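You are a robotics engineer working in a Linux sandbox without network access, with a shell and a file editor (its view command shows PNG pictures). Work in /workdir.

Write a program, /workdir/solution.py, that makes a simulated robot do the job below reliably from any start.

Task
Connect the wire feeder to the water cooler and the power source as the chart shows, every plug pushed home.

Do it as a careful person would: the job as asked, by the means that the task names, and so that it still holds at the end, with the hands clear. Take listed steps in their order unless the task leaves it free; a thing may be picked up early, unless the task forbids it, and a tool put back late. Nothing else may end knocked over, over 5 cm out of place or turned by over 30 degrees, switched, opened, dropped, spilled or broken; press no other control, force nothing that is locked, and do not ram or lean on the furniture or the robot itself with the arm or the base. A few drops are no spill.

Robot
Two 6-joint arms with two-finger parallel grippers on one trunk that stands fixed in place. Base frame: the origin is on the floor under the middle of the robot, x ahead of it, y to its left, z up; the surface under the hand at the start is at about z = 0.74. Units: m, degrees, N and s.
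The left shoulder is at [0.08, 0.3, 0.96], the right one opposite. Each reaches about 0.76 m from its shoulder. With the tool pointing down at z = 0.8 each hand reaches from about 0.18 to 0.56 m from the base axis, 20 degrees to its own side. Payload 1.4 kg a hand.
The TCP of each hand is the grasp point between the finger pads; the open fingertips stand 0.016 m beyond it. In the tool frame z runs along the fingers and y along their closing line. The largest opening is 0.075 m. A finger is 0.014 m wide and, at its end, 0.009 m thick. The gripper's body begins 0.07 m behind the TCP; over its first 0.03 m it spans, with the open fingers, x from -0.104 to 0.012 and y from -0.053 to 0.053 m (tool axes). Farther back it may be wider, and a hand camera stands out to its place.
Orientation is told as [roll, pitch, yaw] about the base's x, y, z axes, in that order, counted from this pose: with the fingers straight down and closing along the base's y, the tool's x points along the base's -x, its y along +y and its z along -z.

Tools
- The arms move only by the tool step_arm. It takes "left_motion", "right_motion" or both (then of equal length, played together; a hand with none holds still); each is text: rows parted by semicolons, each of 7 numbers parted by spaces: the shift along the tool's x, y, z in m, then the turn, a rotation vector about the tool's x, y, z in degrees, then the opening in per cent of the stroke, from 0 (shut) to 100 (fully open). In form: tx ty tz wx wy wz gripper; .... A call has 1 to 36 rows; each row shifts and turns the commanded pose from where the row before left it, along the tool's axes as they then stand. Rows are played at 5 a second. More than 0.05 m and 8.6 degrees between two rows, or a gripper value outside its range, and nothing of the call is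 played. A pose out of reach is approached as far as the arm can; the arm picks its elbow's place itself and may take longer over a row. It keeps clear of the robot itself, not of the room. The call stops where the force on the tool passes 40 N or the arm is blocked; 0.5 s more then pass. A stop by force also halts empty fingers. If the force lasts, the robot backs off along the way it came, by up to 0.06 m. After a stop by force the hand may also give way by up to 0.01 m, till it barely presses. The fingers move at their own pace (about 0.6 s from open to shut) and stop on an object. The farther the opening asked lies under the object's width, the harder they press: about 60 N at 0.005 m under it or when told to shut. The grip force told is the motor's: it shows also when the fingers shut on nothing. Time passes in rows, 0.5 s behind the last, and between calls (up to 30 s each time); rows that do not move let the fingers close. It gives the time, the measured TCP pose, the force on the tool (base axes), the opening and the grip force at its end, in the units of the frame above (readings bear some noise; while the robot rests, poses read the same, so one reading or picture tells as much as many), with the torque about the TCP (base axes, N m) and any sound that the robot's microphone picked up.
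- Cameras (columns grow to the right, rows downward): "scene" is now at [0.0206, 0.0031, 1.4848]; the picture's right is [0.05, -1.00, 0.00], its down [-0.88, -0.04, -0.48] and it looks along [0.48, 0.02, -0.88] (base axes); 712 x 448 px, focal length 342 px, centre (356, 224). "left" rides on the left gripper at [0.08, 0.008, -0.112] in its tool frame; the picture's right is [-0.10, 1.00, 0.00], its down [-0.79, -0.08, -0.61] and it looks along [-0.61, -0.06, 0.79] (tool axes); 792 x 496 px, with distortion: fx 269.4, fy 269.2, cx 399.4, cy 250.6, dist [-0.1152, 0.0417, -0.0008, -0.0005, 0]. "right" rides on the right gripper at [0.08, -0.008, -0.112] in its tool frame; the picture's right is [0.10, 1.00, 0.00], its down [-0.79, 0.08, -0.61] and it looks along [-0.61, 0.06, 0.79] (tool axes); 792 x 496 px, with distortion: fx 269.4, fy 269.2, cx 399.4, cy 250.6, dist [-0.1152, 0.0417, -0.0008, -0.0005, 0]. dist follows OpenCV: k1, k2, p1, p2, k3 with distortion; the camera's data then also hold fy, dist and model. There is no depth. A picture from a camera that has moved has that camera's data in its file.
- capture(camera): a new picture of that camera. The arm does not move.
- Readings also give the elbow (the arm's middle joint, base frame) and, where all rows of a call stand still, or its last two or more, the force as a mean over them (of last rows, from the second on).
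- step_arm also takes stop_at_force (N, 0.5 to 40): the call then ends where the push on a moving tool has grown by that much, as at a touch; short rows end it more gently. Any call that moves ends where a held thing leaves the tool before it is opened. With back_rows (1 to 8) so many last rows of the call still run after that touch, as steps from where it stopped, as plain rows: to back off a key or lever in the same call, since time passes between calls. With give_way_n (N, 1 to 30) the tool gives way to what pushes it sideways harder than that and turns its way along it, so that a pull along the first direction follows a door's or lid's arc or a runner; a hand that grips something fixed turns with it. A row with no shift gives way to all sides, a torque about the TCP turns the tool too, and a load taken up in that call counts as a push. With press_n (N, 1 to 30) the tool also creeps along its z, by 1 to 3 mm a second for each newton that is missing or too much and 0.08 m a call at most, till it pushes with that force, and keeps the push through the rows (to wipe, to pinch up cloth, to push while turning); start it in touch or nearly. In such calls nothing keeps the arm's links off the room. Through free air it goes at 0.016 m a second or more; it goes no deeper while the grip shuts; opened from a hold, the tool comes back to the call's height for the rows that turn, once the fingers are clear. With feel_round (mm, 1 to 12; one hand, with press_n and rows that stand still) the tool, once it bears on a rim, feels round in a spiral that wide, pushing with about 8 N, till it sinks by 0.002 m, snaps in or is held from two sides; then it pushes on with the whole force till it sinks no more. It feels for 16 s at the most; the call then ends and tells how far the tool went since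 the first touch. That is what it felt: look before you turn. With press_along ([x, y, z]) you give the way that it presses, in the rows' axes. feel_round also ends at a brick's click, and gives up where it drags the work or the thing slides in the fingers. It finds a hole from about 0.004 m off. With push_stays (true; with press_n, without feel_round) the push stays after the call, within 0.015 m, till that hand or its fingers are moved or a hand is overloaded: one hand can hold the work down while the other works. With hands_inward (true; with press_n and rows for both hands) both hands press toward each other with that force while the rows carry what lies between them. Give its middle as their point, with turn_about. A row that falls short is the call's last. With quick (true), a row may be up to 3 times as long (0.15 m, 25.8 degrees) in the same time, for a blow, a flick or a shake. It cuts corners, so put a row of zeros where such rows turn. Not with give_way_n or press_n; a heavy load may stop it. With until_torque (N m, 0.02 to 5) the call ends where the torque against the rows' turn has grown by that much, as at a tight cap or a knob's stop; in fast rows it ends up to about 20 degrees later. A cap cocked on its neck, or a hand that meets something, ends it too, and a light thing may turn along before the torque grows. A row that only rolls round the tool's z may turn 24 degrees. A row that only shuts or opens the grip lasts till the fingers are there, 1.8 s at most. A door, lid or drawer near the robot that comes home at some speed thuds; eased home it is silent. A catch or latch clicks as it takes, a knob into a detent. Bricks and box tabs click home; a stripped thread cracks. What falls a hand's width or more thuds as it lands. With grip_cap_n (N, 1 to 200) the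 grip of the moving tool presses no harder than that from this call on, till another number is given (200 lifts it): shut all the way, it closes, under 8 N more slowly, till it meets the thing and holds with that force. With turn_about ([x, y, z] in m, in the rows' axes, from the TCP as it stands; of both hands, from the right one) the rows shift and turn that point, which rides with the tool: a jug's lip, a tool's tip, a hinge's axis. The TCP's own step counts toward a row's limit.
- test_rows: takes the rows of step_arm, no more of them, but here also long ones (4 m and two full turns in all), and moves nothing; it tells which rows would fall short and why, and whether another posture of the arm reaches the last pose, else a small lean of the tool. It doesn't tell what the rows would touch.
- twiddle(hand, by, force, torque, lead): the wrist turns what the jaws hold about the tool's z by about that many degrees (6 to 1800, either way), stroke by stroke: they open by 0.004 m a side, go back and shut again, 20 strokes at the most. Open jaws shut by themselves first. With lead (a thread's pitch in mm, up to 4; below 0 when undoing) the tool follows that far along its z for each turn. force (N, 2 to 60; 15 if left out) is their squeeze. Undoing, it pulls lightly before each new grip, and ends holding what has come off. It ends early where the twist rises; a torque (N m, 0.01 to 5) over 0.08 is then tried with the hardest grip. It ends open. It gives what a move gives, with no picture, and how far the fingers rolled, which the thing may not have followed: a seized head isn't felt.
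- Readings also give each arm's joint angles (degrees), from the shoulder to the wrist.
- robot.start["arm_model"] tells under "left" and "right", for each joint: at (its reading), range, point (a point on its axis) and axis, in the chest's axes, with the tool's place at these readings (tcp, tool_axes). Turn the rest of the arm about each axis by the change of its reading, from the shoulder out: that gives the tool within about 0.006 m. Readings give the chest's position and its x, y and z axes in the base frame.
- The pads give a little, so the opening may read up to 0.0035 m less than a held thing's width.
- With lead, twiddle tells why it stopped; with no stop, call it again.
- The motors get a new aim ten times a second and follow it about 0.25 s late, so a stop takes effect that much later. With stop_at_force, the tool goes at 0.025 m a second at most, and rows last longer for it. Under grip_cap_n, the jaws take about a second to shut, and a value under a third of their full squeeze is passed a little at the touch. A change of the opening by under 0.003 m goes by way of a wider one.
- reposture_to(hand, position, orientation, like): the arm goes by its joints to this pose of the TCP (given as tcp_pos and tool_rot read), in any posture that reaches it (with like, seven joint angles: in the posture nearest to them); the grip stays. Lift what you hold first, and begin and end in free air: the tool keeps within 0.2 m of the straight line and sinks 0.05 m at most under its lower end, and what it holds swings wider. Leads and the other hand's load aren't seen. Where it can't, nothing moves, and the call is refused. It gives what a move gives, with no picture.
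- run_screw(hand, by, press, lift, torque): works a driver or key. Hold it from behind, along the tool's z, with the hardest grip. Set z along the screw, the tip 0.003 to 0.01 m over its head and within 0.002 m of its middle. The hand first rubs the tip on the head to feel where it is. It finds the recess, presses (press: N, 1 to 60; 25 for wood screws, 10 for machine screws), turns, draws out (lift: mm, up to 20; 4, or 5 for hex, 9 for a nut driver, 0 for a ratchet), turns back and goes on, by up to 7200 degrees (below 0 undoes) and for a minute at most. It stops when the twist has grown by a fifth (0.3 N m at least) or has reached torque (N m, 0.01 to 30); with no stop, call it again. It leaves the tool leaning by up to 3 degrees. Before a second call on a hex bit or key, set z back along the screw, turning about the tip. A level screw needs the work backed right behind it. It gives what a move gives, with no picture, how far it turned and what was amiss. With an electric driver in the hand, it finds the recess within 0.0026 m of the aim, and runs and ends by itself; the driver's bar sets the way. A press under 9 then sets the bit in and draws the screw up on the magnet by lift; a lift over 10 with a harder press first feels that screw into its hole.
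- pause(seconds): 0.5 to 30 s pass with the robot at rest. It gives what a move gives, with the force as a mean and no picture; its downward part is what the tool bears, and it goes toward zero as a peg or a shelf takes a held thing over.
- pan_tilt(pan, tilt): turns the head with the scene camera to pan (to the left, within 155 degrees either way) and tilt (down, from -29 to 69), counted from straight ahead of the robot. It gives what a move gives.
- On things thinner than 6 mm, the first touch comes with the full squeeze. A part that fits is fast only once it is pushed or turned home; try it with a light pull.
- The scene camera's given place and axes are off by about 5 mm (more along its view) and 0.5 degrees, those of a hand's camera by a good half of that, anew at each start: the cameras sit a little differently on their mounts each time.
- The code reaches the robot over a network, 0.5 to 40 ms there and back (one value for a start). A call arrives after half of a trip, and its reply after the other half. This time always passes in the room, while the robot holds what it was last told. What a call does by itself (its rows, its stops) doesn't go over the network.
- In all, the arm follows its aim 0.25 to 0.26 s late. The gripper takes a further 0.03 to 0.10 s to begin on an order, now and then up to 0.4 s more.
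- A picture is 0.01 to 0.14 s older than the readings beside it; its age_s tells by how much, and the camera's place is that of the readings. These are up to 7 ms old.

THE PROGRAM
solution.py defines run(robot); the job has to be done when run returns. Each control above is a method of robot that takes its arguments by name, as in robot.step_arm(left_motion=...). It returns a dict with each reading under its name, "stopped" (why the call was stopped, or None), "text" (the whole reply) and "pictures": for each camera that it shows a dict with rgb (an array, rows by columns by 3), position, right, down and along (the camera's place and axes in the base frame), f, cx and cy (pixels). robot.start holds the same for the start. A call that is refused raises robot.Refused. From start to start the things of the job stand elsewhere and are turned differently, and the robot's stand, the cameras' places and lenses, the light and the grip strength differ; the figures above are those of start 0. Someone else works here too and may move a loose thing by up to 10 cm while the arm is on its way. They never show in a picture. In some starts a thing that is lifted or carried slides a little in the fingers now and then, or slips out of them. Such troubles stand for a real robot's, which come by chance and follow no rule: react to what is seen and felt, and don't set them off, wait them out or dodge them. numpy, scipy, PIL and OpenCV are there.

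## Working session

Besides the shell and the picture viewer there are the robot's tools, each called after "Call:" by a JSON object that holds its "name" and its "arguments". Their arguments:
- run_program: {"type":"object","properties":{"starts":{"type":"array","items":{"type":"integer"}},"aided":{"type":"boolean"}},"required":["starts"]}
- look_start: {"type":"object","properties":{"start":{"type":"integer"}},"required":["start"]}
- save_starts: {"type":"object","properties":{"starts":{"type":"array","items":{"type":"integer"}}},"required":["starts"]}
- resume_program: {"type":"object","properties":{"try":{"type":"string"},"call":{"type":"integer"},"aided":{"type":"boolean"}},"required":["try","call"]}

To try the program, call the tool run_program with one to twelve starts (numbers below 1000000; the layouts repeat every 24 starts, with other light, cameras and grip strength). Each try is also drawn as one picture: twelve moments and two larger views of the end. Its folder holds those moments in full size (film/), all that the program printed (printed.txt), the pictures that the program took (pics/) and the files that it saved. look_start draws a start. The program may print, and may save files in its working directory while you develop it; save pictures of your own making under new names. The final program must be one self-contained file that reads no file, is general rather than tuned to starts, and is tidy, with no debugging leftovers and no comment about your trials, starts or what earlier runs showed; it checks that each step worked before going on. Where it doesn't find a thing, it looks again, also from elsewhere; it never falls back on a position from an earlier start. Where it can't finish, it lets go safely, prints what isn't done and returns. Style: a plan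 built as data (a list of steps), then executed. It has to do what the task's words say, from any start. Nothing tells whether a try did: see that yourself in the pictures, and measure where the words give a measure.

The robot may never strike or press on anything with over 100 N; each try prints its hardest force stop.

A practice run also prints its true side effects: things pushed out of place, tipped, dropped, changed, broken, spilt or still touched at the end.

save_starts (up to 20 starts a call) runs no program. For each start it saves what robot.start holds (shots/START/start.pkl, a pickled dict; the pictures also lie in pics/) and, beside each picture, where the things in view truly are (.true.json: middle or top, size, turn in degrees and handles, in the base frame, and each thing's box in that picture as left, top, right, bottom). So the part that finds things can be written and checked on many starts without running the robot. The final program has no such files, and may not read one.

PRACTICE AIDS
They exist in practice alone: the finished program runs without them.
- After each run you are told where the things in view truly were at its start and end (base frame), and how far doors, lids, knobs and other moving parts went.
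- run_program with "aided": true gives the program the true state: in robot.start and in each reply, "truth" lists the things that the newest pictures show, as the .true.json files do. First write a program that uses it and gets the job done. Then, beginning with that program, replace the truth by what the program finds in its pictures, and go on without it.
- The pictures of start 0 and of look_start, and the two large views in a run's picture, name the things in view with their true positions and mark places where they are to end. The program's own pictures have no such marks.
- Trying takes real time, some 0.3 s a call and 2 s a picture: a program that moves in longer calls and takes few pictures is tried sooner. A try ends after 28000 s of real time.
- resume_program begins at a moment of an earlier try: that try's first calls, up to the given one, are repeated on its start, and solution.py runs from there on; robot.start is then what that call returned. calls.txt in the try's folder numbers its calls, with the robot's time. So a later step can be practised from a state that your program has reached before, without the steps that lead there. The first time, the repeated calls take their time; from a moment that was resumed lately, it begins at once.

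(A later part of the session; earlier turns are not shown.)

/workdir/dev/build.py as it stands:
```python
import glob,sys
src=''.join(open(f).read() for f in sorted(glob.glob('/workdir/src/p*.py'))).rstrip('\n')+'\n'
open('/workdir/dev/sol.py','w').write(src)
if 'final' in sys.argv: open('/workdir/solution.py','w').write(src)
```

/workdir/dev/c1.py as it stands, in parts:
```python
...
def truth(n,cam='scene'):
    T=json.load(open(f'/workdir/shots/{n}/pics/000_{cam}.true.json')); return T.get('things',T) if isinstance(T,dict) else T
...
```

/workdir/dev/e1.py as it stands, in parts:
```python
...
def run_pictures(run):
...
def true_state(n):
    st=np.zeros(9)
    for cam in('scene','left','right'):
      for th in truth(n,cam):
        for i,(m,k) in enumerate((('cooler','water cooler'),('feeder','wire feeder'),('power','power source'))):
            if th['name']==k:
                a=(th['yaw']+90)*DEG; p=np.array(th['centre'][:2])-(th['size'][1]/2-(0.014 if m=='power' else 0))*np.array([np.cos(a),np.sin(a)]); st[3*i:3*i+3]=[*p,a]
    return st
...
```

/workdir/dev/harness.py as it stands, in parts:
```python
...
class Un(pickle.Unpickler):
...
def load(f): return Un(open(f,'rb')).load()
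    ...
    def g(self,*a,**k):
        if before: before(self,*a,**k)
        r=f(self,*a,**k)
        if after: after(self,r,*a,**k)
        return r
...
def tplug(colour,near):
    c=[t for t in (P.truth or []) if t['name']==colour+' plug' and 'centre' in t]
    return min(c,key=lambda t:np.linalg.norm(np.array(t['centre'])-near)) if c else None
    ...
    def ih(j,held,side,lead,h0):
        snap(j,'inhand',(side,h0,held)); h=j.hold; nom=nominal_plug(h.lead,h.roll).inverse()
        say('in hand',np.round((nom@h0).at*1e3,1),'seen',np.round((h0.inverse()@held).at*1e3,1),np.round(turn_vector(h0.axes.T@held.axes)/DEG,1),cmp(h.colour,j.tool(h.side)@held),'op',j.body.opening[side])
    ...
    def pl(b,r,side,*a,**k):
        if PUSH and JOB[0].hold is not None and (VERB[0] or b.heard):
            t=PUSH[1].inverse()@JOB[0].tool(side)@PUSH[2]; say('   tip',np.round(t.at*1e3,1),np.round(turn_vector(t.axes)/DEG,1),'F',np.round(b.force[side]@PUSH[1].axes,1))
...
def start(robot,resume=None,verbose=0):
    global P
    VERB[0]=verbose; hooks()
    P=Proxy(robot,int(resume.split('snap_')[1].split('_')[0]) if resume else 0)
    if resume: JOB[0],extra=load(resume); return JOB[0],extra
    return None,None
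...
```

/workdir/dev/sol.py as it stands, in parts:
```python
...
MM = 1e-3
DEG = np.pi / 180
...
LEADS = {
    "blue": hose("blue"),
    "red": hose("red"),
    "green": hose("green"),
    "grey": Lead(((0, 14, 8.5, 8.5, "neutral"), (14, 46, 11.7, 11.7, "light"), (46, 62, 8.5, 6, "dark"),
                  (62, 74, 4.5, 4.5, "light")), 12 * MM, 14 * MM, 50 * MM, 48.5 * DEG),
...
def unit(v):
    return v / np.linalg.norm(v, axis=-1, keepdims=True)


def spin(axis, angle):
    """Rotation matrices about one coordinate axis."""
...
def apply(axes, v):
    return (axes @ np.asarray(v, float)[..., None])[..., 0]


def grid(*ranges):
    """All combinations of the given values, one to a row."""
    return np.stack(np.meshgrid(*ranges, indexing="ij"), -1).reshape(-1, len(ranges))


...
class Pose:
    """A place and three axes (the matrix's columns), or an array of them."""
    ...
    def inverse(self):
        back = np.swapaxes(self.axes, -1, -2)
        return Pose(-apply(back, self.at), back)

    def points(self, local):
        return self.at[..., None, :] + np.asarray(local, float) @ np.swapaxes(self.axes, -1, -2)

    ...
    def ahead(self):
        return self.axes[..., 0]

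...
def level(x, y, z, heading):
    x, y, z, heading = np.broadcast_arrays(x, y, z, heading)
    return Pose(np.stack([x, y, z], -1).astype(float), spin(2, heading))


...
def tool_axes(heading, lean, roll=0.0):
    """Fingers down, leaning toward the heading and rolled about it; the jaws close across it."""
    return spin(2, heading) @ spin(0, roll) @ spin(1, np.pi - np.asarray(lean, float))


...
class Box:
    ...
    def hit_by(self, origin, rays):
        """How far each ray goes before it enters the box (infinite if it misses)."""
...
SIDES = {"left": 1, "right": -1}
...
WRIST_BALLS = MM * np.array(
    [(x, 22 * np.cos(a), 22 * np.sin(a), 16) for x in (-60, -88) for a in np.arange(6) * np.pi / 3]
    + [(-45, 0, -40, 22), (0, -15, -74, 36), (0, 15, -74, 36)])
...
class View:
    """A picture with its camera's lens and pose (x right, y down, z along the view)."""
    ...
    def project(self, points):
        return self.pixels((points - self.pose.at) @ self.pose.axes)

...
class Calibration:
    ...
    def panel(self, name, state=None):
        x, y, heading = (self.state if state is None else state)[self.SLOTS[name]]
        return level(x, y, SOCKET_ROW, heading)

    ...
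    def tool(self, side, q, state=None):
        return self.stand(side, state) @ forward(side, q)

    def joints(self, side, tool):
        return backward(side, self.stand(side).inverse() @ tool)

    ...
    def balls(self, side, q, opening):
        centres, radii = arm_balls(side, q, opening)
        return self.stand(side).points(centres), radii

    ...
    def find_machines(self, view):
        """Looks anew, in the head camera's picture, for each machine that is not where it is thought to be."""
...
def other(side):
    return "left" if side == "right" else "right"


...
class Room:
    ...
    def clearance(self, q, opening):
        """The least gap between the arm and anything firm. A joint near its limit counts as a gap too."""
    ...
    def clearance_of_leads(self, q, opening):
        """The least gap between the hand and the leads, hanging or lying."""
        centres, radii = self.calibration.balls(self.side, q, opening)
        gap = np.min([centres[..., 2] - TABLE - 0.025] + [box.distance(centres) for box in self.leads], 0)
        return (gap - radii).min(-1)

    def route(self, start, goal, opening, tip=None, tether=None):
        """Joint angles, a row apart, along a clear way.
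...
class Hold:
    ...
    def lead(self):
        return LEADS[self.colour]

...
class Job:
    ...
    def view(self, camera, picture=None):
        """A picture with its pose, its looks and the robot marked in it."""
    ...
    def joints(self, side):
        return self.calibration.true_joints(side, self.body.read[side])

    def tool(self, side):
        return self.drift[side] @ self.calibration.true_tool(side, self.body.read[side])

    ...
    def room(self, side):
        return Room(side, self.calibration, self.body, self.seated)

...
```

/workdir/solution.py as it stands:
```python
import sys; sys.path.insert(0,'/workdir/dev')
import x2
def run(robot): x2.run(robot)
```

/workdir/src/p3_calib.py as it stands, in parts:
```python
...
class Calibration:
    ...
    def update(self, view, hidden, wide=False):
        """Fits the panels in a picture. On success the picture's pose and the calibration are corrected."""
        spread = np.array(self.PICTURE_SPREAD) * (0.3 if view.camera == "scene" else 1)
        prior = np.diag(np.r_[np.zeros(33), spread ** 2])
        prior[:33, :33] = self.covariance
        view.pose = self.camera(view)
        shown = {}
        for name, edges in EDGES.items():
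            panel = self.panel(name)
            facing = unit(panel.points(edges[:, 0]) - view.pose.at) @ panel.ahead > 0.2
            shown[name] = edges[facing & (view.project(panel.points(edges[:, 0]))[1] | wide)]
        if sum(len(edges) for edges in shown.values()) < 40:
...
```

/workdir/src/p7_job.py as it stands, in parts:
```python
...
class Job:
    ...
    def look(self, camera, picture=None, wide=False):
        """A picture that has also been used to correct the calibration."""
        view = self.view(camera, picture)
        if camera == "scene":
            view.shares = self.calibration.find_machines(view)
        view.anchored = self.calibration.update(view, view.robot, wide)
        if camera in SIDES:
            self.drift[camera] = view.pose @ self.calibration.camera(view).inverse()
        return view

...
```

View /workdir/runs/017_start5/film.png

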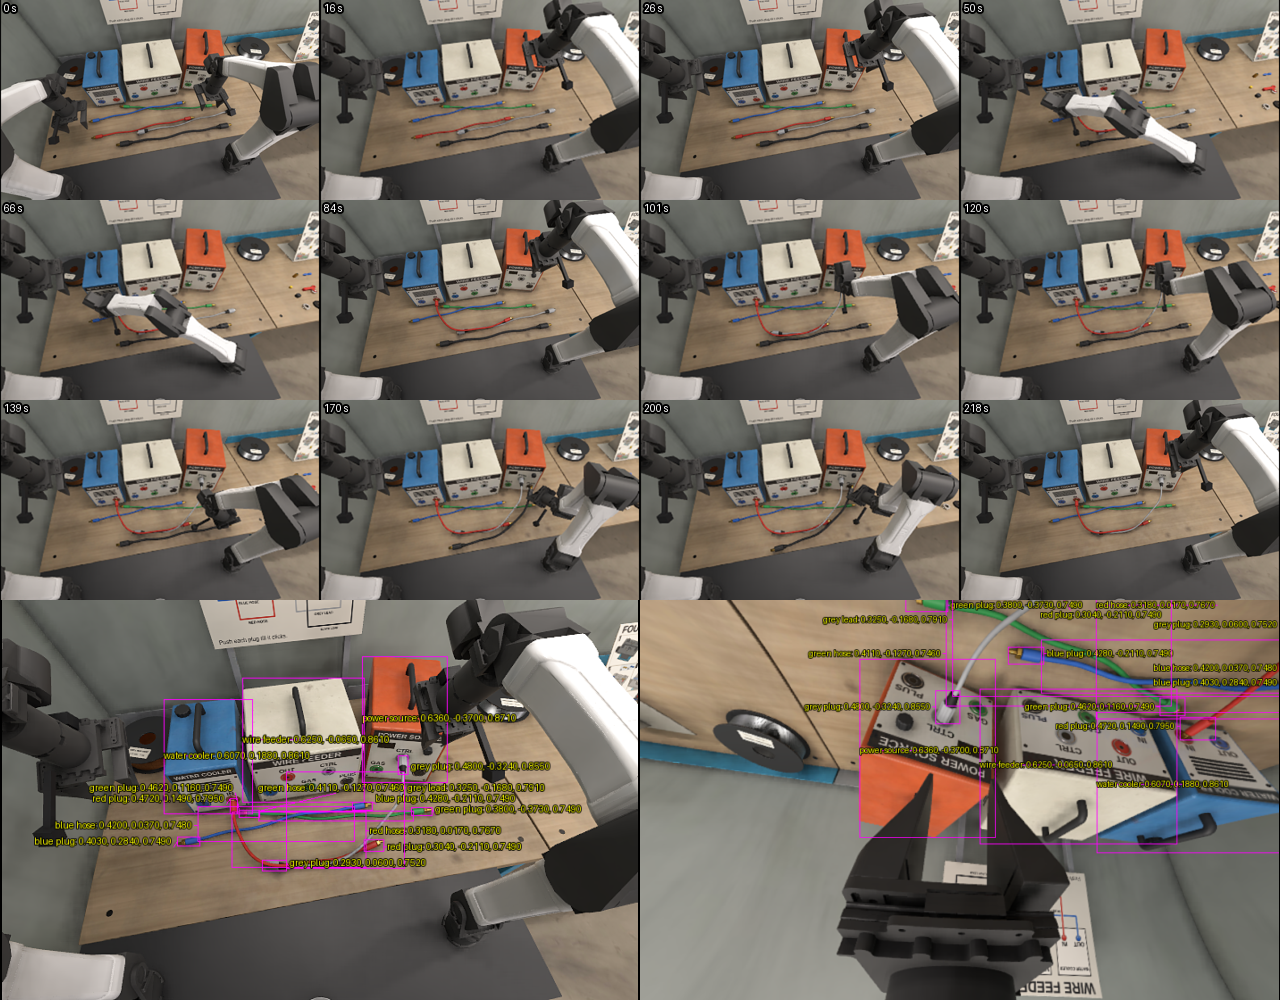

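```bash
cd /workdir; cat > dev/last.py <<'E'
import sys,glob,os
from PIL import Image, ImageDraw
# last scene picture(s) of runs:  last.py cols scale run[:k]...
c=int(sys.argv[1]); sc=float(sys.argv[2]); ims=[]
for a in sys.argv[3:]:
    run,_,ks=a.partition(':'); d=glob.glob(f'/workdir/runs/{run}')[0]
    F=sorted(glob.glob(d+'/pics/*scene.png'),key=lambda f:int(os.path.basename(f).split('_')[0]))
    for k in (range(2,len(F)) if ks=='all' else [int(k) for k in (ks or '-1').split(',')]):
        im=Image.open(F[k]).convert('RGB').crop((130,110,600,390)); im=im.resize((int(im.width*sc),int(im.height*sc)),Image.BICUBIC); ImageDraw.Draw(im).text((3,3),f'{run} {k} {os.path.basename(F[k])[:4]}',fill=(255,255,0)); ims.append(im)
W,H=ims[0].size; g=Image.new('RGB',(W*c,H*((len(ims)+c-1)//c)))
for i,im in enumerate(ims): g.paste(im,(W*(i%c),H*(i//c)))
g.save('/workdir/dev/g.png')
E
python3 dev/last.py 3 1.2 017_start1 017_start4 017_start7 015_start1 015_start2 015_start3 015_start4 015_start5 015_start7
```

```text
(no output)
```

View /workdir/dev/g.png

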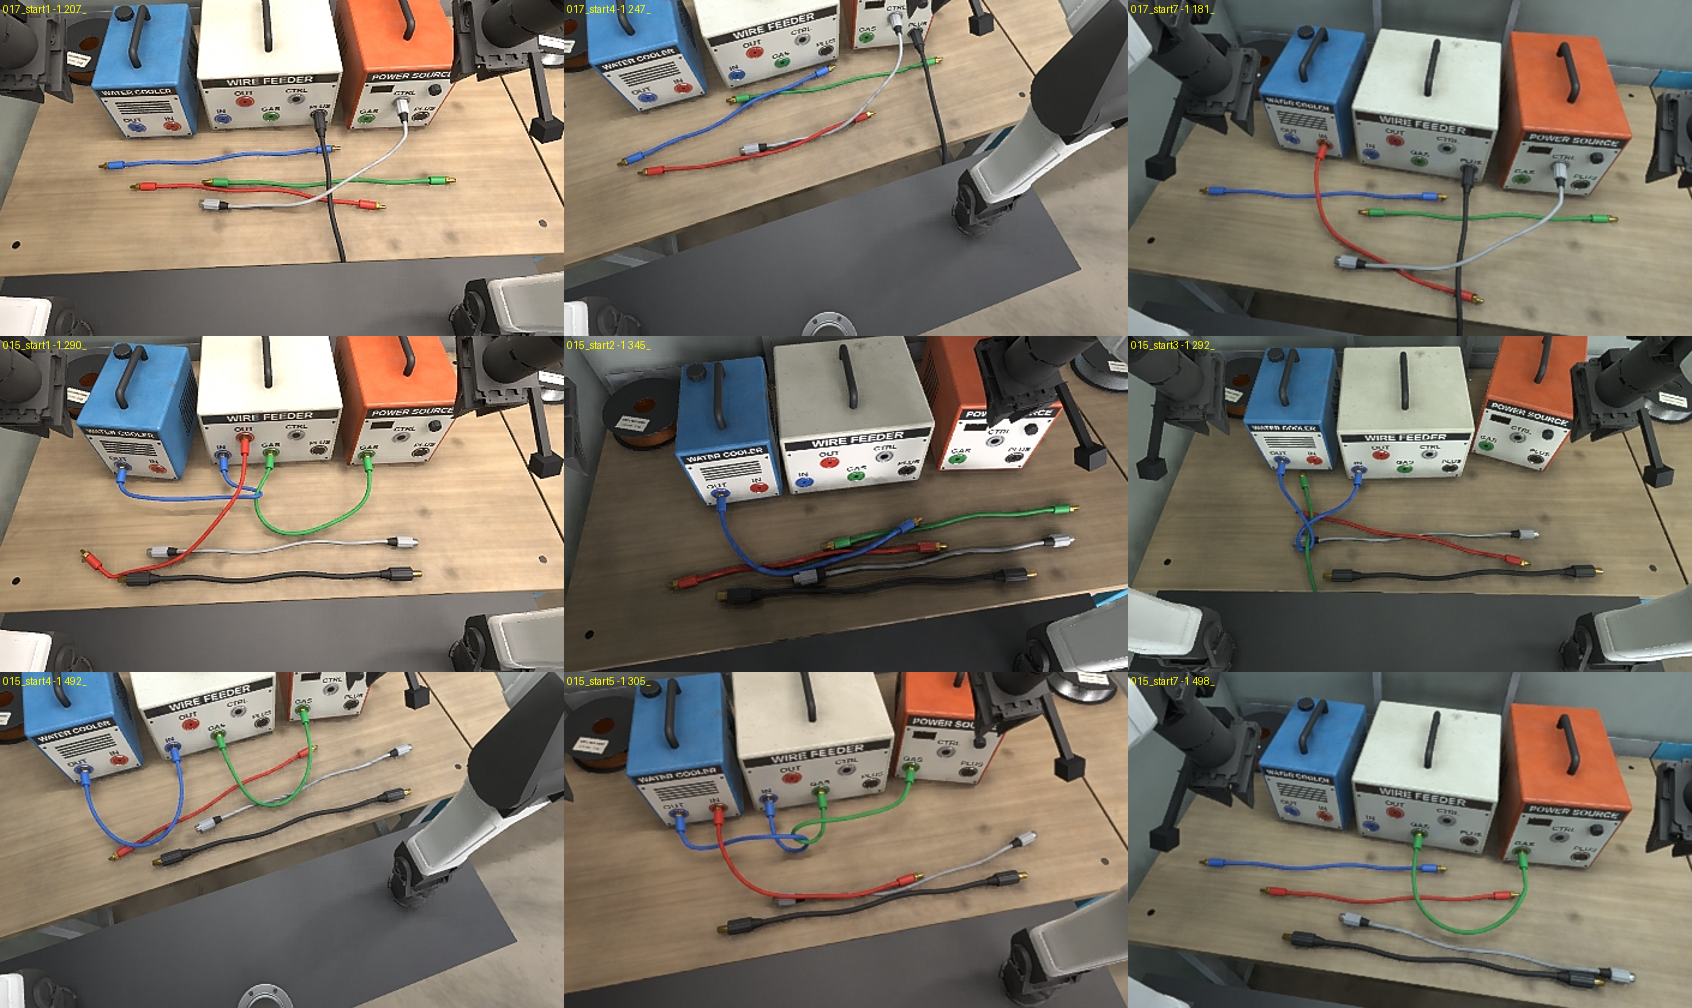

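```bash
cd /workdir; for s in 4 5; do grep -E 'pass|touch|PIC (ent|mis|near)|snap|==' runs/017_start$s/log.txt | cut -c1-125 | sed 's/  */ /g; s/^\[[0-9]* [0-9]*s\] //; s/\[ /[/g'; done
```

```text
== red 0 real 45
PIC near True truth-est [0.5 1. -0.4] 90
touch [0.5 6.2 8.5] [0.1 0.9 0.5] F [-5.2 -1.1 -0.8]
pass 4 [0.1 5.5 3. ] [0.3 5. 0.5] [0.3 5.1 -3.4] [0.3 5.6 -6.9] [0.1 5.7 -7.3]
pass 2.5 [0.4 4.6 -7.7] [0. 4.1 -7.6] [0.1 4.9 -4. ] [0.3 4.5 -3.7] [0.4 4.6 -1.3]
pass 1 [-0.6 3. -0.6] [-0.8 3. -1. ] [-0.8 2.7 -4.7] [-0.7 2.5 -6.5] [-0.5 2.6 -8.2]
pass -0.5 [-0.4 1.9 -10.7] [-0.8 1.6 -10.2] [-0.8 0.9 -7.2] [-0.8 1.1 -3.6] [-0.9 1. -0.7]
pass -2 [-0.7 0.7 0.2] [-1. 0.7 -0.8] [-1. 0.2 -3.7] [-0.8 0.2 -6.7] [-1. 0.5 -7.5]
pass -3.5 [-0.7 -0.4 -9.8] [-0.9 -0.9 -8. ] [-0.7 -1.1 -5.9] [-1. -1. -4.8] [-1.1 -1.5 -0.4]
PIC missed True truth-est [-0.7 1.5 -0.6] 88
PIC near True truth-est [0.8 -0.1 0.9] 90
touch [-1. 4.5 11.5] [-0.4 0.6 0.2] F [-0.7 6.3 -0.9]
pass 4 [-1.3 4. 4.2] [-1.2 3.8 -0.8] [-1.2 3.5 -2.4] [-1.1 3.4 -4.3] [-1. 3.4 -6.8]
pass 2.5 [-0.9 2.6 -9.5] [-1.2 2.7 -8.2] [-1.2 2.1 -6.4] [-1.5 2.2 -3.5] [-1.2 1.5 -2. ]
pass 1 [-0.9 0.7 -0.1] [-1.2 0.4 -1.4] [-1.4 0.6 -2.7] [-1.2 0.4 -6.2] [-1. 0.4 -9.1]
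pass -0.5 [-1.2 0.6 -8.9] [-1.1 0.5 -8.1] [-1.5 -0.2 -5.8] [-1.1 -0.8 -2.1] [-1.1 -1.3 -0.6]
pass -2 [-1. -1.8 0. ] [-1. -2.2 -1.3] [-1.3 -2.1 -2.2] [-1.5 -2.3 -5.1] [-1.4 -2. -7.4]
pass -3.5 [-1.1 -2.5 -9.5] [-1.2 -2.2 -8.8] [-1.3 -3.3 -6.7] [-1.1 -4. -4.4] [-0.1 -3.8 0.9]
PIC missed True truth-est [0.2 0.6 0.9] 89
== grey 0 real 335
PIC near True truth-est [0.7 1.1 0.1] 90
touch [-0.8 3.8 12.4] [0.2 0.2 0.2] F [-7.8 0.2 1.1]
pass 4 [-1.1 4. 5.1] [-1.1 4.1 0.8] [-1.1 3.6 -1.4] [-1.1 3.6 -4.4] [-0.8 3.7 -8.5]
pass 2.5 [-1.1 3.1 -8. ] [-0.8 2.7 -6.7] [-0.7 2.7 -4.6] [-0.8 2.8 -2.1] [-0.8 2.6 2.3]
pass 1 [-0.9 1.9 2.4] [-1. 1.7 1.3] [-0.9 1.6 -2. ] [-1. 1.4 -5.3] [-1.1 1.5 -8.3]
pass -0.5 [-0.9 0.9 -8.9] [-0.8 -0.3 -7.2] [-0.7 -0.7 -4.9] [-0.6 -0.8 -1.4] [0.3 -2.5 1.4]
pass -2 [0.3 -3. 1.4] [0.6 -3.1 0.4] [2.1 -2.9 0. ] [3.9 -1.9 -0.2]
PIC entered True truth-est [0.7 0.7 0.1] 90
| heard: snap
== black 1 real 443
PIC near True truth-est [-0.3 -0.2 -0.3] 91
touch [-1.1 3.6 11.5] [0.2 0.2 -0.1] F [-7.2 -1.2 -0.4]
pass 4 [-0.9 4.9 7.9] [-0.7 6.2 5. ] [-0.6 6.8 2.4] [-0.8 6.8 0.8] [-1. 7.4 -3.2]
pass 2.5 [-0.8 6.1 -3.1] [-0.5 5.8 -2.2] [-0.7 3.9 0.4] [-0.8 3.9 2.1] [-0.7 3.5 4.3]
pass 1 [-0.8 1.8 5.2] [-0.9 1.8 4.7] [-0.9 3.1 3.2] [-1. 3.7 0.9] [-0.7 4.5 -0.7]
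pass -0.5 [-0.6 4.5 -1. ] [-0.4 3.2 -0.3] [-0.6 2.2 0.6] [-0.6 1.8 2. ] [-0.8 0.1 4.6]
pass -2 [-0.7 -0.9 5.4] [-1. 0.1 4.3] [-0.9 0.4 3.7] [-0.6 1.6 0.8] [2.9 -1.3 -1.4]
PIC entered True truth-est [-0.3 -1. -0.4] 92
| heard: snap
== red 0 real 50
PIC near True truth-est [0.1 0.7 0.6] 90
touch [1.8 3.7 11.7] [0. -0.2 0.1] F [-6.9 -3.4 0.4]
pass 4 [1.9 4.3 4.7] [2. 4.4 3. ] [2. 4. 0.8] [1.9 4.3 -3. ] [1.8 4.3 -5.1]
pass 2.5 [2.1 3.7 -7.1] [2.1 3.5 -6.2] [1.9 3.5 -4. ] [1.6 2.8 -2.1] [1.8 3. 0.8]
pass 1 [2. 2.1 2.5] [1.7 1.8 1.2] [1.7 1.7 -0.6] [1.4 1.8 -4. ] [1.7 1.9 -6.8]
pass -0.5 [1.9 1.1 -8.8] [1.9 0.4 -6.6] [1.8 0.7 -4.2] [1.9 0.6 -2.4] [3.8 -0.5 0.9]
pass -2 [4.2 -0.7 1.1] [3.9 -0.6 0.4] [4.5 -0.8 -0.2] [4.7 -1.1 -0.6] [5.4 -1.1 -1.4]
PIC entered True truth-est [-0.7 0.2 0.3] 91
| heard: snap
== grey 1 real 180
PIC near True truth-est [-0.5 -1.2 0.2] 90
touch [2.3 4.4 14.6] [0.2 -0.5 -0.4] F [-6.3 -1. 0.5]
pass 4 [2.6 4.2 8.8] [2.4 3.7 4.6] [2.1 3.7 1.7] [2.2 4.2 -0.2] [2.3 3.8 -2.8]
pass 2.5 [2.2 3.4 -3.3] [2.3 3.1 -2.7] [2.3 3.5 0. ] [2.5 2.4 4.2] [2.4 2.5 6.8]
pass 1 [2.5 1.9 7.1] [2.3 1.7 6.4] [2.4 1.2 3. ] [3.6 0.9 0.4] [5.9 0.4 -0.1]
PIC entered True truth-est [-0.5 -1.2 0.6] 91
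| heard: snap
== black 2 real 298
| stopped in row 1 (right hand): the force on the tool passed its limit at 40 N (the readings are from after th
!! The black lead: the right arm stopped: stopped in row 1 (right hand): the force on the tool passed its limit at
PIC near True truth-est [-0. 0.3 0.3] 105
touch [3.7 1.7 13.3] [-0.3 -0.6 0.2] F [-3.5 -0.4 1.3]
pass 4 [4.6 3.1 9.5] [4.4 4.6 6.7] [4.7 5.2 3.6] [4.5 5.3 1.2] [4.6 5.1 -2.4]
pass 2.5 [4.6 4.9 -2.4] [4.8 3.6 0. ] [4.5 2.4 2.8] [4.9 1.8 5.6] [4.7 1.1 8.8]
pass 1 [4.8 0.6 9. ] [4.8 0.8 7. ] [4.9 1.4 5.2] [4.5 1.9 1.9] [4.7 1.7 -1.4]
pass -0.5 [4.9 0.9 -1.1] [4.8 0.2 0.1] [4.7 0.2 2.5] [5. -0.4 6. ] [4.5 -1.4 9. ]
pass -2 [4.6 -1.3 9. ] [4.7 -1.5 7.1] [4.5 -2. 5.7] [4.6 -1.1 2.3] [4.7 -0. -2. ]
pass -3.5 [4.8 -1.7 -2.1] [4.8 -1.9 -1.2] [4.6 -3.2 0.6] [5. -4.5 5.3] [4.8 -4.6 7.8]
PIC missed True truth-est [-1.4 -2.1 2.4] 109
```

```bash
cd /workdir; cat > dev/lay.py <<'E'
import sys; sys.path.insert(0,'/workdir/dev')
from e1 import *
for n in range(24):
    st=true_state(n); T={}
    for cam in('scene','left','right'):
        for t in truth(n,cam): T[(t['name'],tuple(np.round(t.get('centre',[0]),2)))]=t
    import pickle
    class R: pass
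    r=R(); r.start=pickle.load(open(f'/workdir/shots/{n}/start.pkl','rb')); job=Job(r); C=job.calibration; C.find_machines(job.view('scene',r.start['pictures']['scene']))
    F=C.panel('feeder'); I=F.inverse(); s=f'{n:2d} F {F.at[0]:.2f} {F.at[1]:+.2f} {F.heading/DEG:+3.0f} |'
    for m in('cooler','power'):
        p=I@C.panel(m); s+=f' {-p.at[0]*100:+2.0f} {p.at[1]*100:+3.0f} {p.heading/DEG:+3.0f} |'
    for c in('blue','green','red','grey','black'):
        ps=sorted([I.points([k[1]])[0] for k in T if k[0]==c+' plug'],key=lambda p:-p[1]); s+=' '+c[:2]+' '+' '.join(f'{-p[0]*100:.0f}/{p[1]*100:+.0f}' for p in ps)
    print(s)
E
python3 dev/lay.py
```

```text
 0 F 0.50 +0.05  +1 | +6 +25  -2 | +5 -28 -17 | bl 12/+35 13/-15 gr 16/+8 19/-42 re 14/+39 20/-10 gr 26/+7 26/-43 bl 32/+23 34/-30
 1 F 0.51 -0.03  +1 | +1 +27  -1 | +2 -28  -0 | bl 8/+38 7/-11 gr 14/+15 16/-35 re 14/+30 18/-19 gr 21/+23 21/-27 bl 26/+29 28/-23
 2 F 0.48 -0.12  -0 | +0 +25  +2 | -1 -30 -12 | bl 1/+41 3/-8 gr 12/+10 12/-40 re 11/+37 16/-13 gr 18/+13 18/-38 bl 20/+26 24/-26
 3 F 0.46 -0.01  +2 | -3 +26  -2 | -4 -26 -21 | bl 13/+31 2/-17 gr 16/+48 6/-1 re 4/+23 21/-24 gr 16/+25 13/-25 bl 23/+14 24/-38
 4 F 0.54 -0.06  +1 | -0 +27  -1 | +1 -27 -11 | bl 11/+37 2/-12 gr 4/+11 9/-38 re 17/+31 10/-19 gr 20/+8 17/-42 bl 24/+18 26/-34
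 5 F 0.48 -0.07  -0 | +0 +25  -1 | -1 -26 -17 | bl 8/+35 5/-14 gr 2/+19 10/-30 re 17/+33 16/-16 gr 19/+10 15/-40 bl 23/+20 23/-33
 6 F 0.52 +0.08  +3 | +4 +26  -3 | +6 -26  -8 | bl 4/+42 5/-8 gr 6/+9 16/-41 re 24/+34 17/-16 gr 2/+9 25/-34 bl 28/+20 29/-33
 7 F 0.54 +0.04  -3 | -1 +26  -1 | -0 -28  +5 | bl 13/+45 5/-4 gr 12/+9 3/-41 re 17/+28 13/-21 gr 20/+10 18/-41 bl 26/+19 23/-34
 8 F 0.53 +0.01  +0 | -2 +25  +3 | -4 -28  -7 | bl 4/+36 4/-13 gr 21/+20 5/-27 re 11/+29 13/-21 gr 8/+10 22/-39 bl 25/+29 22/-23
 9 F 0.48 -0.02  +3 | -1 +26  -3 | +0 -27 -17 | bl 8/+49 5/-2 gr 11/+10 13/-40 re 17/+35 14/-14 gr 18/+16 19/-34 bl 23/+16 25/-36
10 F 0.53 -0.07  -1 | -2 +27  +1 | -3 -28  -3 | bl 2/+7 11/-42 gr 11/+15 3/-34 re 14/+31 26/-16 gr 19/+23 13/-27 bl 24/+14 23/-38
11 F 0.54 -0.07  +3 | -1 +26  -4 | +2 -26  -6 | bl -3/+44 4/-5 gr 1/+20 10/-28 re 14/+28 6/-21 gr 18/+16 21/-34 bl 25/+17 26/-35
12 F 0.45 +0.36 +45 | -1 +25  +1 | -1 -28  -8 | bl 14/+42 3/-7 gr 2/+5 7/-44 re 15/+27 7/-21 gr 21/+13 24/-38 bl 20/-25
13 F 0.53 +0.03  -4 | +3 +25  +6 | +2 -28  -1 | bl 9/+41 6/-9 gr 11/+13 13/-37 re 18/+32 15/-18 gr 22/+13 18/-37 bl 26/+28 24/-24
14 F 0.45 +0.03  +1 | -0 +26  -1 | +0 -28  +1 | bl 4/+29 7/-21 gr 4/+4 7/-46 re 16/+34 14/-15 gr 20/+14 24/-36 bl 18/+25 15/-27
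15 F 0.53 -0.07  -0 | -2 +26  -1 | +1 -28  +4 | bl 15/+48 1/-0 gr 9/+13 8/-37 re 3/+21 8/-28 gr 19/+21 13/-29 bl 25/+14 22/-38
16 F 0.54 -0.07  +3 | -2 +26  -2 | -1 -27  -3 | bl 3/+31 9/-19 gr 12/+15 11/-34 re 17/+48 16/-1 gr 16/+14 21/-36 bl 26/+30 27/-22
17 F 0.49 -0.02  -2 | +2 +25  +6 | -6 -28 -13 | bl 4/+47 6/-2 gr 12/+16 2/-33 re 12/+40 17/-9 gr 21/+15 18/-35 bl 27/+19 24/-33
18 F 0.50 -0.06  +0 | +0 +26  -0 | +1 -29  -6 | bl -3/+44 9/-4 gr 13/+16 10/-34 re 14/+29 14/-20 gr 23/+18 18/-31 bl 25/+28 26/-24
19 F 0.51 +0.09  +1 | +3 +25  -1 | +1 -28  -2 | bl -4/+48 7/+0 gr 15/+11 12/-39 re 17/+32 15/-17 gr 23/+18 19/-33 bl 24/+28 28/-24
20 F 0.48 -0.07  +1 | +0 +24  +1 | -0 -27 -13 | bl -3/+47 2/-3 gr 10/+16 7/-34 re 13/+32 13/-17 gr 20/+22 16/-28 bl 25/+26 24/-26
21 F 0.54 -0.06  -1 | +2 +25  +1 | -2 -27  +2 | bl 9/+35 3/-15 gr 4/+7 6/-42 re 14/+42 13/-7 gr 22/+11 16/-39 bl 24/+28 23/-24
22 F 0.48 +0.04  -5 | +6 +25  +2 | -0 -29  +1 | bl 16/+37 6/-13 gr 12/+7 11/-41 re 20/+21 15/-28 gr 14/+8 29/-40 bl 36/+25 2/-14
23 F 0.54 -0.10  -4 | +3 +25  +4 | -11 -34  -9 | bl 1/+45 6/-4 gr 11/+9 6/-40 re 15/+41 17/-8 gr 22/+17 17/-33 bl 24/+29 23/-24
```

```bash
cd /workdir; cat > dev/ih.py <<'E'
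"""collects in-hand samples: picture, job, held, truth error"""
import sys; sys.path.insert(0,'/workdir/dev')
from e1 import *
import harness
def samples(runs):
    out=[]
    for d in sorted(sum((glob.glob(f'/workdir/runs/{r}*') for r in runs),[])):
        d,P=run_pictures(os.path.basename(d)); by={p[0]:p for p in P}
        for f in sorted(glob.glob(d+'/snap_*_inhand.pkl')+glob.glob(d+'/snap_*_pic.pkl')):
            n=int(f.split('snap_')[1][:3]); job,x=harness.load(f)
            if f.endswith('pic.pkl'):
                if x[4]!='white': continue
                side,held=x[0],x[3]
            else: side,held=x[0],x[1]
            p=by[n]; colour=job.hold.colour; lead=LEADS[colour]; pl=job.tool(side)@held; c=pl.at-pl.ahead*lead.length/2
            harness.P=type('P',(),dict(truth=p[4])); t=harness.tplug(colour,c); harness.P=None
            if t is None: continue
            e=(np.array(t['centre'])-c)@pl.axes; dt=(t['tilt']-90)*DEG+np.arcsin(pl.ahead[2])
            out.append(dict(name=f'{os.path.basename(d)[1:3]}s{d.split("start")[1]}:{n}',job=job,side=side,held=held,pic=p[2],colour=colour,e=e,dt=dt,roll=np.arcsin(pl.axes[2,1])))
    return out
if __name__=='__main__':
    S=samples(sys.argv[1:]); pickle.dump(S,open('/workdir/dev/ih.pkl','wb')); print(len(S))
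E
python3 dev/ih.py 015 017
cat > dev/ih2.py <<'E'
import sys; sys.path.insert(0,'/workdir/dev')
from e1 import *
from PIL import ImageDraw
S=pickle.load(open('/workdir/dev/ih.pkl','rb'))
sel=[s for s in S if s['colour'] in('grey','black')]+[s for s in S if s['colour'] not in('grey','black') and (abs(s['e'][2])>0.003 or abs(s['dt'])>3.5*DEG)][:16]
ims=[]
for s in sel[:24]:
    j=s['job']; v=View(s['side'],s['pic']); v.pose=j.calibration.mount[s['side']]; lead=LEADS[s['colour']]
    im=Image.fromarray(s['pic']['rgb']).resize((792*4,496*4),Image.BICUBIC); D=ImageDraw.Draw(im)
    tr=s['held']@Pose(s['e']+[-lead.length/2,0,0],spin(1,s['dt']))@level(lead.length/2,0,0,0)
    body=[p for p in lead.parts if p[2]*MM>0.9*lead.radius]
    for pose,col in ((s['held'],(255,255,0)),(tr,(0,255,255))):
        for b,r in ((body[0][0],body[0][2]),(body[-1][1],body[-1][3])):
            a=np.linspace(-1,1,7); uv=v.project(pose.points(np.c_[0*a-b,r*np.sin(a),r*np.cos(a)]*MM))[0]
            for u in (uv+.5)*4: D.ellipse([u[0]-1.5,u[1]-1.5,u[0]+1.5,u[1]+1.5],fill=col)
    im=im.rotate(180).crop(((396-38)*4,(248-45)*4,(396+32)*4,(248+25)*4)); ImageDraw.Draw(im).text((3,3),f"{s['name']} {np.round(s['e']*1e3)} {s['dt']/DEG:.0f}",fill=(255,0,255)); ims.append(im)
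c=6; g=Image.new('RGB',(280*c,280*((len(ims)+c-1)//c)))
for i,im in enumerate(ims): g.paste(im,(280*(i%c),280*(i//c)))
g.save('/workdir/dev/g.png')
E
python3 dev/ih2.py
```

```text
55
```

View /workdir/dev/g.png

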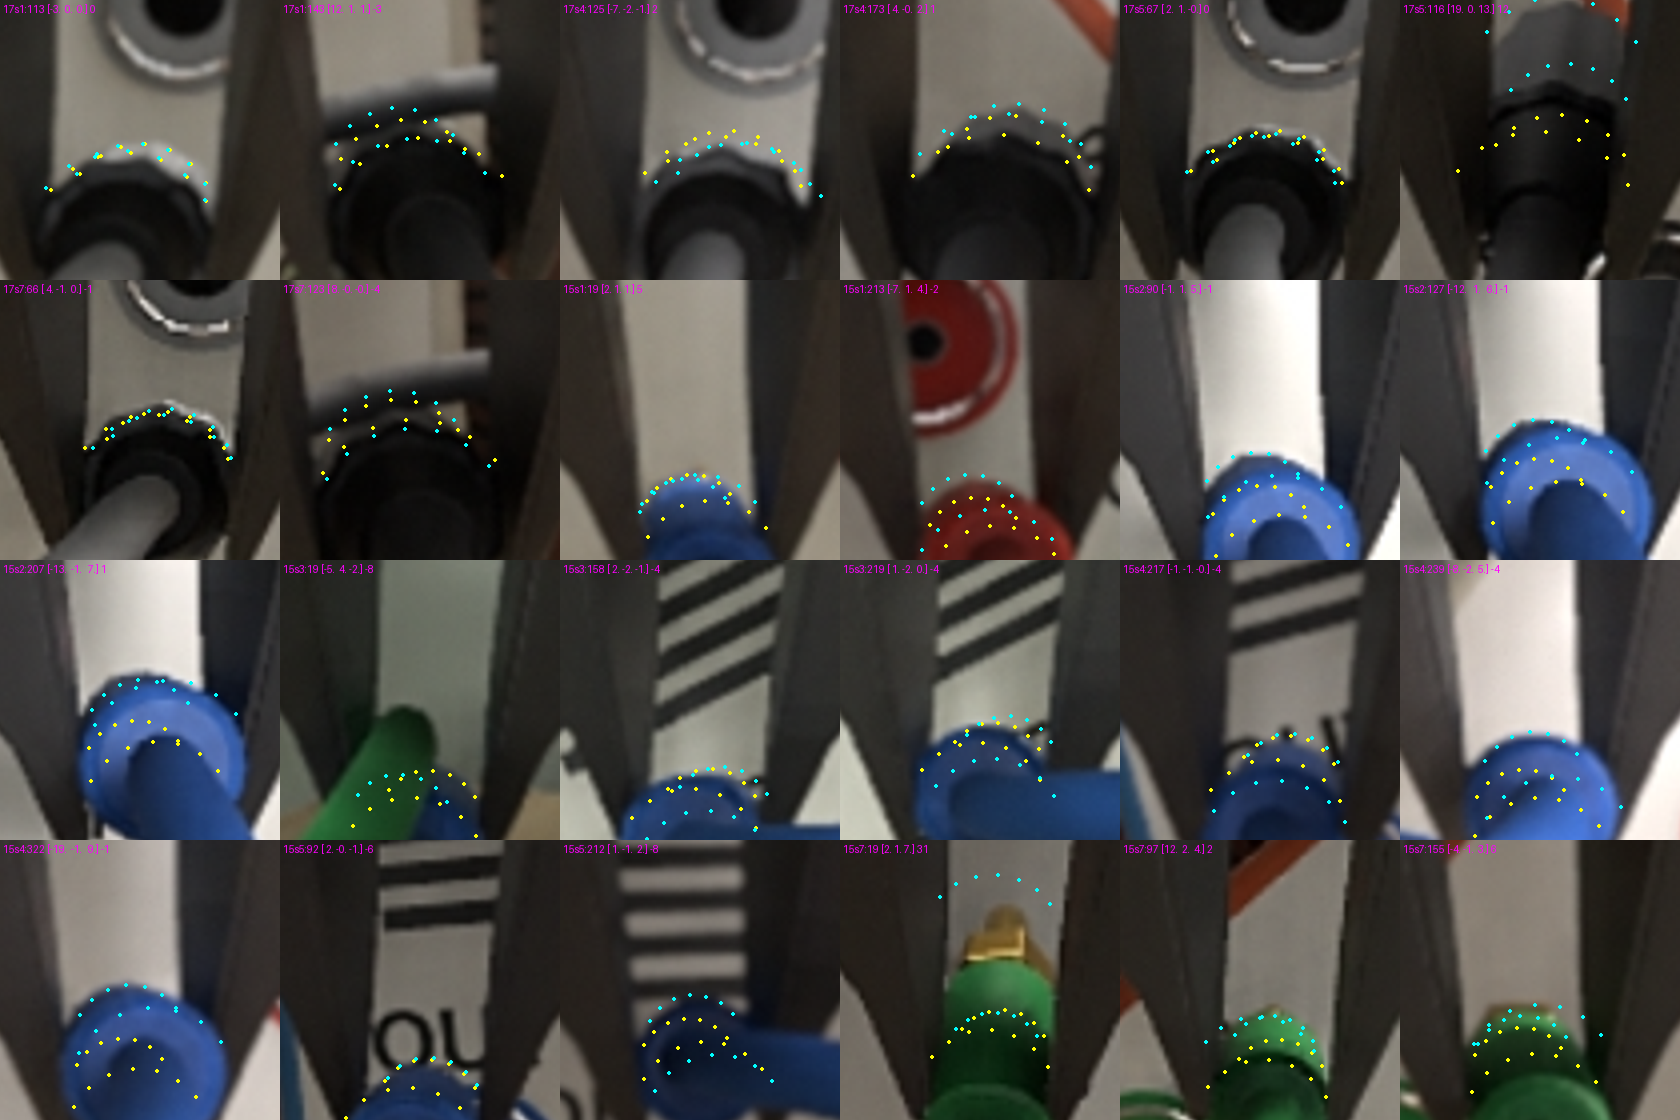

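```bash
cd /workdir; python3 - <<'E'
import re
p='src/p3_calib.py'; s=open(p).read()
s=s.replace('''        """Fits the panels in a picture. On success the picture's pose and the calibration are corrected."""
        spread = np.array(self.PICTURE_SPREAD) * (0.3 if view.camera == "scene" else 1)
''','''        """Fits the panels in a picture. On success the picture's pose and the calibration are corrected."""
        spread = np.array(self.PICTURE_SPREAD) * (0.3 if view.camera == "scene" else 3 if wide else 1)
''')
open(p,'w').write(s)
p='src/p7_job.py'; s=open(p).read()
s=s.replace('''        view.anchored = self.calibration.update(view, view.robot, wide)
''','''        view.anchored = self.calibration.update(view, view.robot, wide)
        if camera in SIDES and not view.anchored:
            view.anchored = self.calibration.update(view, view.robot, wide=True)
''')
open(p,'w').write(s)
E
python3 dev/build.py; python3 dev/e8.py 017_start1 017_start5 015_start3 015_start2 2>&1 | cut -c1-900
```

```text
017_start1  [0s 1 [476, 591]] [0l 207/280 2.8] [0r 203/293 2.3] [3s 1 [560, 687]] [5l 359/533 2.5] [8r 308/468 1.1] [10s 1 [558, 687]] [11s 1 [563, 688]] [13r 190/253 6.2] [19r 231/340 4.1] [24r 207/281 1.7] [56r 217/286 2.3] [64s 1 [559, 689]] [66r 194/266 1.5] [72r 227/341 0.7] [77r 214/292 0.5] [94r 207/285 1.5] [105s 1 [565, 688]] [107r 62/114 2.0] [113r 216/279 3.1] [118r 208/302 1.6] [125r 192/286 1.7] [131r 197/279 1.3] [135s 1 [569, 689]] [137l 70/98 5.4] [143l 227/334 3.8] [148l 218/307 2.7] [167l 212/303 2.5] [174l 215/305 2.5] [178s 1 [558, 689]]
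  frame [ 1.9 -0.3 -0.4] [ 0.7  0.7  0.5 -3.2  1.5 -1.7 -1.6 -0.6 -2.5] [-0.2  1.1  0.8 -7.3 -0.8  2.2  1.  -0.1 -1.8]
017_start5  [0s 1 [445, 598]] [0l 172/268 1.1] [0r 269/341 1.4] [3s 1 [535, 697]] [5l 319/533 3.2] [8r 411/508 1.6] [10s 1 [526, 697]] [11s 1 [522, 697]] [13r 64/78 2.7] [19r 258/347 1.9] [22r 182/255 1.5] [49r 175/230 1.9] [55r 164/217 1.5] [59s 1 [517, 688]] [61r 46/58 1.2] [67r 171/212 0.8] [72r 188/233 0.7] [89r 172/216 1.0] [95r 177/212 0.6] [99s 1 [514, 685]] [101r 58/75 0.8] [108s 1 [509, 684]] [110r 58/75 0.4] [116r 187/258 2.2] [121r 186/246 2.9] [153r 167/230 1.3] [161s 1 [519, 684]]
  frame [ 0.6 -1.3  0. ] [ 0.1  0.6  0.6  0.2 -0.5  2.1 -0.4 -0.2 -2.5] [ 0.   0.9  0.3 -2.1 -0.   3.2  0.1  0.7 -1.4]
015_start3  [0s 1 [463, 584]] [0l 180/280 2.3] [0r 261/366 2.4] [3s 1 [544, 684]] [5l 381/550 1.1] [8r 487/644 1.6] [10s 1 [539, 682]] [11s 1 [547, 682]] [13r 43/62 3.3] [19r 33/43 1.3] [66s 1 [318, 379]] [68r 92/112 2.3] [74r 180/245 0.7] [86s 1 [355, 434]] [88r 235/314 2.7] [95s 1 [552, 688]] [97r 134/157 0.6] [103r 384/571 2.2] [117s 1 [553, 691]] [119l 127/204 4.9] [129s 1 [563, 693]] [131r FAIL 14/18 0.0] [141s 1 [558, 698]] [143l 166/211 1.9] [150s 1 [554, 697]] [152r 163/208 3.1] [158r 169/246 2.9] [199s 1 [558, 690]] [201l 155/215 0.1] [211s 1 [547, 690]] [213r 158/217 2.9] [219r 159/235 1.6] [254s 1 [547, 690]]
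  frame [ 1.6  1.6 -0.3] [ 0.2  0.9  0.7 -0.7  0.9  3.4 -0.5  2.1 -2.1] [-0.   1.   0.2  0.7  0.7  4.2  2.   0.4 -1.1]
015_start2  [0s 1 [469, 537]] [0l 194/286 3.4] [0r 341/506 4.1] [3s 1 [574, 676]] [5l 419/534 6.7] [8r 321/504 2.9] [10s 1 [586, 680]] [11s 1 [566, 681]] [13l 174/289 2.2] [19l 441/562 0.9] [48s 1 [588, 679]] [50r FAIL 0/0 0.0] [56r 205/313 3.7] [72s 1 [573, 684]] [74r 133/224 1.1] [82s 1 [579, 683]] [84l 174/228 0.8] [90l 440/564 1.1] [119s 1 [576, 684]] [121l 160/216 0.7] [127l 438/557 1.0] [199s 1 [578, 684]] [201l 168/217 0.8] [207l 425/556 1.2] [283s 1 [573, 684]] [285r 195/283 2.1] [295s 1 [573, 684]] [297r 142/236 1.4] [305s 1 [582, 682]]
  frame [ 1.7  0.8 -0.2] [ 0.4  0.8  0.8  0.7  1.4  1.9 -0.8 -0.5  0.1] [ 0.2  0.5  0.9 -2.6  0.6  6.7  1.6  1.8 -1.5]
```

```bash
cd /workdir; python3 - <<'E'
p='src/p6_holds.py'; s=open(p).read()
s+='''def watching_pose(room, plug, opening):
    """A pose from which an idle hand's camera sees the front of a plug from the side, or None."""
    calibration, mount = room.calibration, room.calibration.mount[room.side]
    target = plug.at - 0.015 * plug.ahead
    bearings = np.outer([-1, 1], [35, 50, 65, 80]).ravel()
    bearing, rise, aside, lean, reach = (grid(bearings, (15, 30, 45, 60), np.arange(-45, 46, 15), (0, 15, 30, 45),
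                                              (0.2, 0.28, 0.38, 0.5)) * [DEG, DEG, DEG, DEG, 1]).T
    sight = (spin(2, plug.heading + bearing) @ spin(1, rise))[..., 0]
    axes = tool_axes(plug.heading + bearing + aside, lean)
    tools = Pose(target - reach[:, None] * sight - axes @ mount.at, axes)
    local = apply(np.swapaxes(axes @ mount.axes, 1, 2), sight)
    in_picture = (np.abs(local[:, :2]) < local[:, 2:] * [1.2, 0.75]).all(1)
    q = calibration.joints(room.side, tools)
    gap = np.minimum(room.clearance(q, opening), room.clearance_of_leads(np.nan_to_num(q), opening) - 0.02)
    keep = np.flatnonzero(in_picture & (gap > 0.015))
    centres, radii = calibration.balls(room.side, q[keep], opening)
    centres = np.concatenate([centres[:, :-len(WRIST_BALLS) - 12], np.tile(room.far_centres, (len(keep), 1, 1))], 1) - target
    along = np.clip(-(centres * sight[keep, None]).sum(2), 0, reach[keep, None])
    beside = np.linalg.norm(centres + along[..., None] * sight[keep, None], axis=2)
    beside -= np.r_[radii[:-len(WRIST_BALLS) - 12], room.far_radii]
    hidden = np.min([box.hit_by(target, -sight[keep]) for box in room.firm], 0) < reach[keep]
    sharpness = np.abs(np.cross(np.cross(plug.ahead, plug.axes[:, 2]), sight) @ np.eye(3))
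    facing = np.abs(sight @ plug.axes[:, 1])
    merit = (np.log(facing / reach + 1e-6) + 20 * np.minimum(gap, 0.04) - 0.2 * np.abs(aside))[keep] + 60 * np.minimum(beside.min(1), 0.018)
    merit[hidden | (beside.min(1) < 0.006)] = -np.inf
    return tools[keep[np.argmax(merit)]] if np.isfinite(merit).any() else None


'''
s=s.replace('''    sharpness = np.abs(np.cross(np.cross(plug.ahead, plug.axes[:, 2]), sight) @ np.eye(3))
''','')
open(p,'w').write(s)
E
tail -c 300 src/p6_holds.py | head -3; python3 dev/build.py; cat > dev/w1.py <<'E'
import sys,time; sys.path.insert(0,'/workdir/dev')
from e1 import *
S=pickle.load(open('/workdir/dev/ih.pkl','rb'))
for s in S[::2]:
    j=s['job']; side=other(s['side']); plug=j.tool(s['side'])@s['held']; t0=time.time(); w=watching_pose(j.room(side),plug,j.body.opening[side])
    if w is None: print(s['name'],s['side'],np.round(plug.at,2),None); continue
    cam=w@j.calibration.mount[side]; d=plug.at-cam.at
    try: n=len(j.room(side).route(j.joints(side),j.calibration.joints(side,w),0.04))
    except Setback: n=-1
    print(s['name'],s['side'],np.round(plug.at,2),'roll',round(s['roll']/DEG),'dist %.2f facing %.2f rise %.0f'%(np.linalg.norm(d),unit(d)@plug.axes[:,1],np.arcsin(-unit(d)[2])/DEG),'rows',n,'%.2fs'%(time.time()-t0))
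E
python3 dev/w1.py
```

```text
ight @ plug.axes[:, 1])
    merit = (np.log(facing / reach + 1e-6) + 20 * np.minimum(gap, 0.04) - 0.2 * np.abs(aside))[keep] + 60 * np.minimum(beside.min(1), 0.018)
    merit[hidden | (beside.min(1) < 0.006)] = -np.inf
15s1:19 left [0.47 0.09 0.84] roll 0 dist 0.38 facing 0.85 rise 30 rows 11 1.22s
15s1:89 left [0.46 0.29 0.83] roll 0 dist 0.28 facing 0.94 rise 15 rows 17 1.28s
15s1:145 right [0.47 0.02 0.84] roll 7 dist 0.28 facing -0.97 rise 15 rows 13 1.50s
15s1:213 left [0.47 0.04 0.82] roll 0 dist 0.28 facing 0.94 rise 15 rows 17 1.71s
15s2:56 right [0.45 0.17 0.84] roll 0 dist 0.28 facing -0.84 rise 30 rows 6 1.21s
15s2:127 left [ 0.45 -0.01  0.84] roll 0 dist 0.38 facing 0.85 rise 30 rows 11 1.41s
15s3:19 right [0.31 0.32 0.79] roll 1 dist 0.28 facing -0.85 rise 30 rows 9 2.15s
15s3:103 right [0.43 0.1  0.84] roll 0 dist 0.38 facing -0.95 rise 15 rows 12 1.18s
15s3:219 right [0.45 0.28 0.83] roll 32 dist 0.28 facing -0.98 rise 30 rows 11 1.20s
15s4:68 right [ 0.52 -0.29  0.84] roll 0 dist 0.39 facing -0.77 rise 29 rows 11 1.12s
15s4:155 right [ 0.52 -0.28  0.83] roll 0 dist 0.39 facing -0.77 rise 30 rows 11 1.11s
15s4:217 right [0.5  0.24 0.83] roll 20 dist 0.28 facing -0.96 rise 30 rows 8 1.56s
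15s4:322 left [0.5  0.03 0.84] roll -1 dist 0.38 facing 0.85 rise 30 rows 12 1.50s
15s4:429 left [0.5  0.03 0.84] roll 0 dist 0.38 facing 0.85 rise 30 rows 12 1.48s
15s5:53 right [ 0.48 -0.27  0.84] roll 9 dist 0.39 facing -0.84 rise 29 rows 12 1.26s
15s5:138 right [0.45 0.05 0.83] roll 0 dist 0.38 facing -0.94 rise 15 rows 12 1.34s
15s5:212 left [0.46 0.22 0.84] roll -2 dist 0.28 facing 0.95 rise 15 rows 15 1.51s
15s7:19 right [0.51 0.04 0.83] roll -1 dist 0.38 facing -0.94 rise 15 rows 12 1.41s
15s7:97 right [ 0.49 -0.19  0.83] roll -45 dist 0.50 facing -0.49 rise 15 rows 11 1.54s
15s7:247 right [ 0.49 -0.19  0.84] roll -44 dist 0.38 facing -0.50 rise 15 rows 8 1.35s
15s7:409 left [ 0.49 -0.19  0.83] roll -44 dist 0.28 facing 0.95 rise 30 rows 13 1.31s
17s1:72 right [0.46 0.21 0.83] roll 44 dist 0.29 facing -0.89 rise 29 rows 10 1.27s
17s1:143 left [ 0.47 -0.13  0.83] roll 0 dist 0.39 facing 0.86 rise 15 rows 5 1.23s
17s4:72 right [0.51 0.16 0.83] roll 4 dist 0.28 facing -0.96 rise 15 rows 8 1.48s
17s4:173 right [ 0.5  -0.41  0.83] roll 44 dist 0.39 facing -0.79 rise 15 rows 13 1.45s
17s5:67 right [ 0.47 -0.32  0.82] roll -5 dist 0.39 facing -0.83 rise 15 rows 16 1.57s
17s7:19 left [0.52 0.26 0.83] roll 0 dist 0.28 facing 0.94 rise 15 rows 17 1.15s
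17s7:123 left [ 0.5  -0.08  0.83] roll -2 dist 0.38 facing 0.87 rise 30 rows 12 1.53s
```

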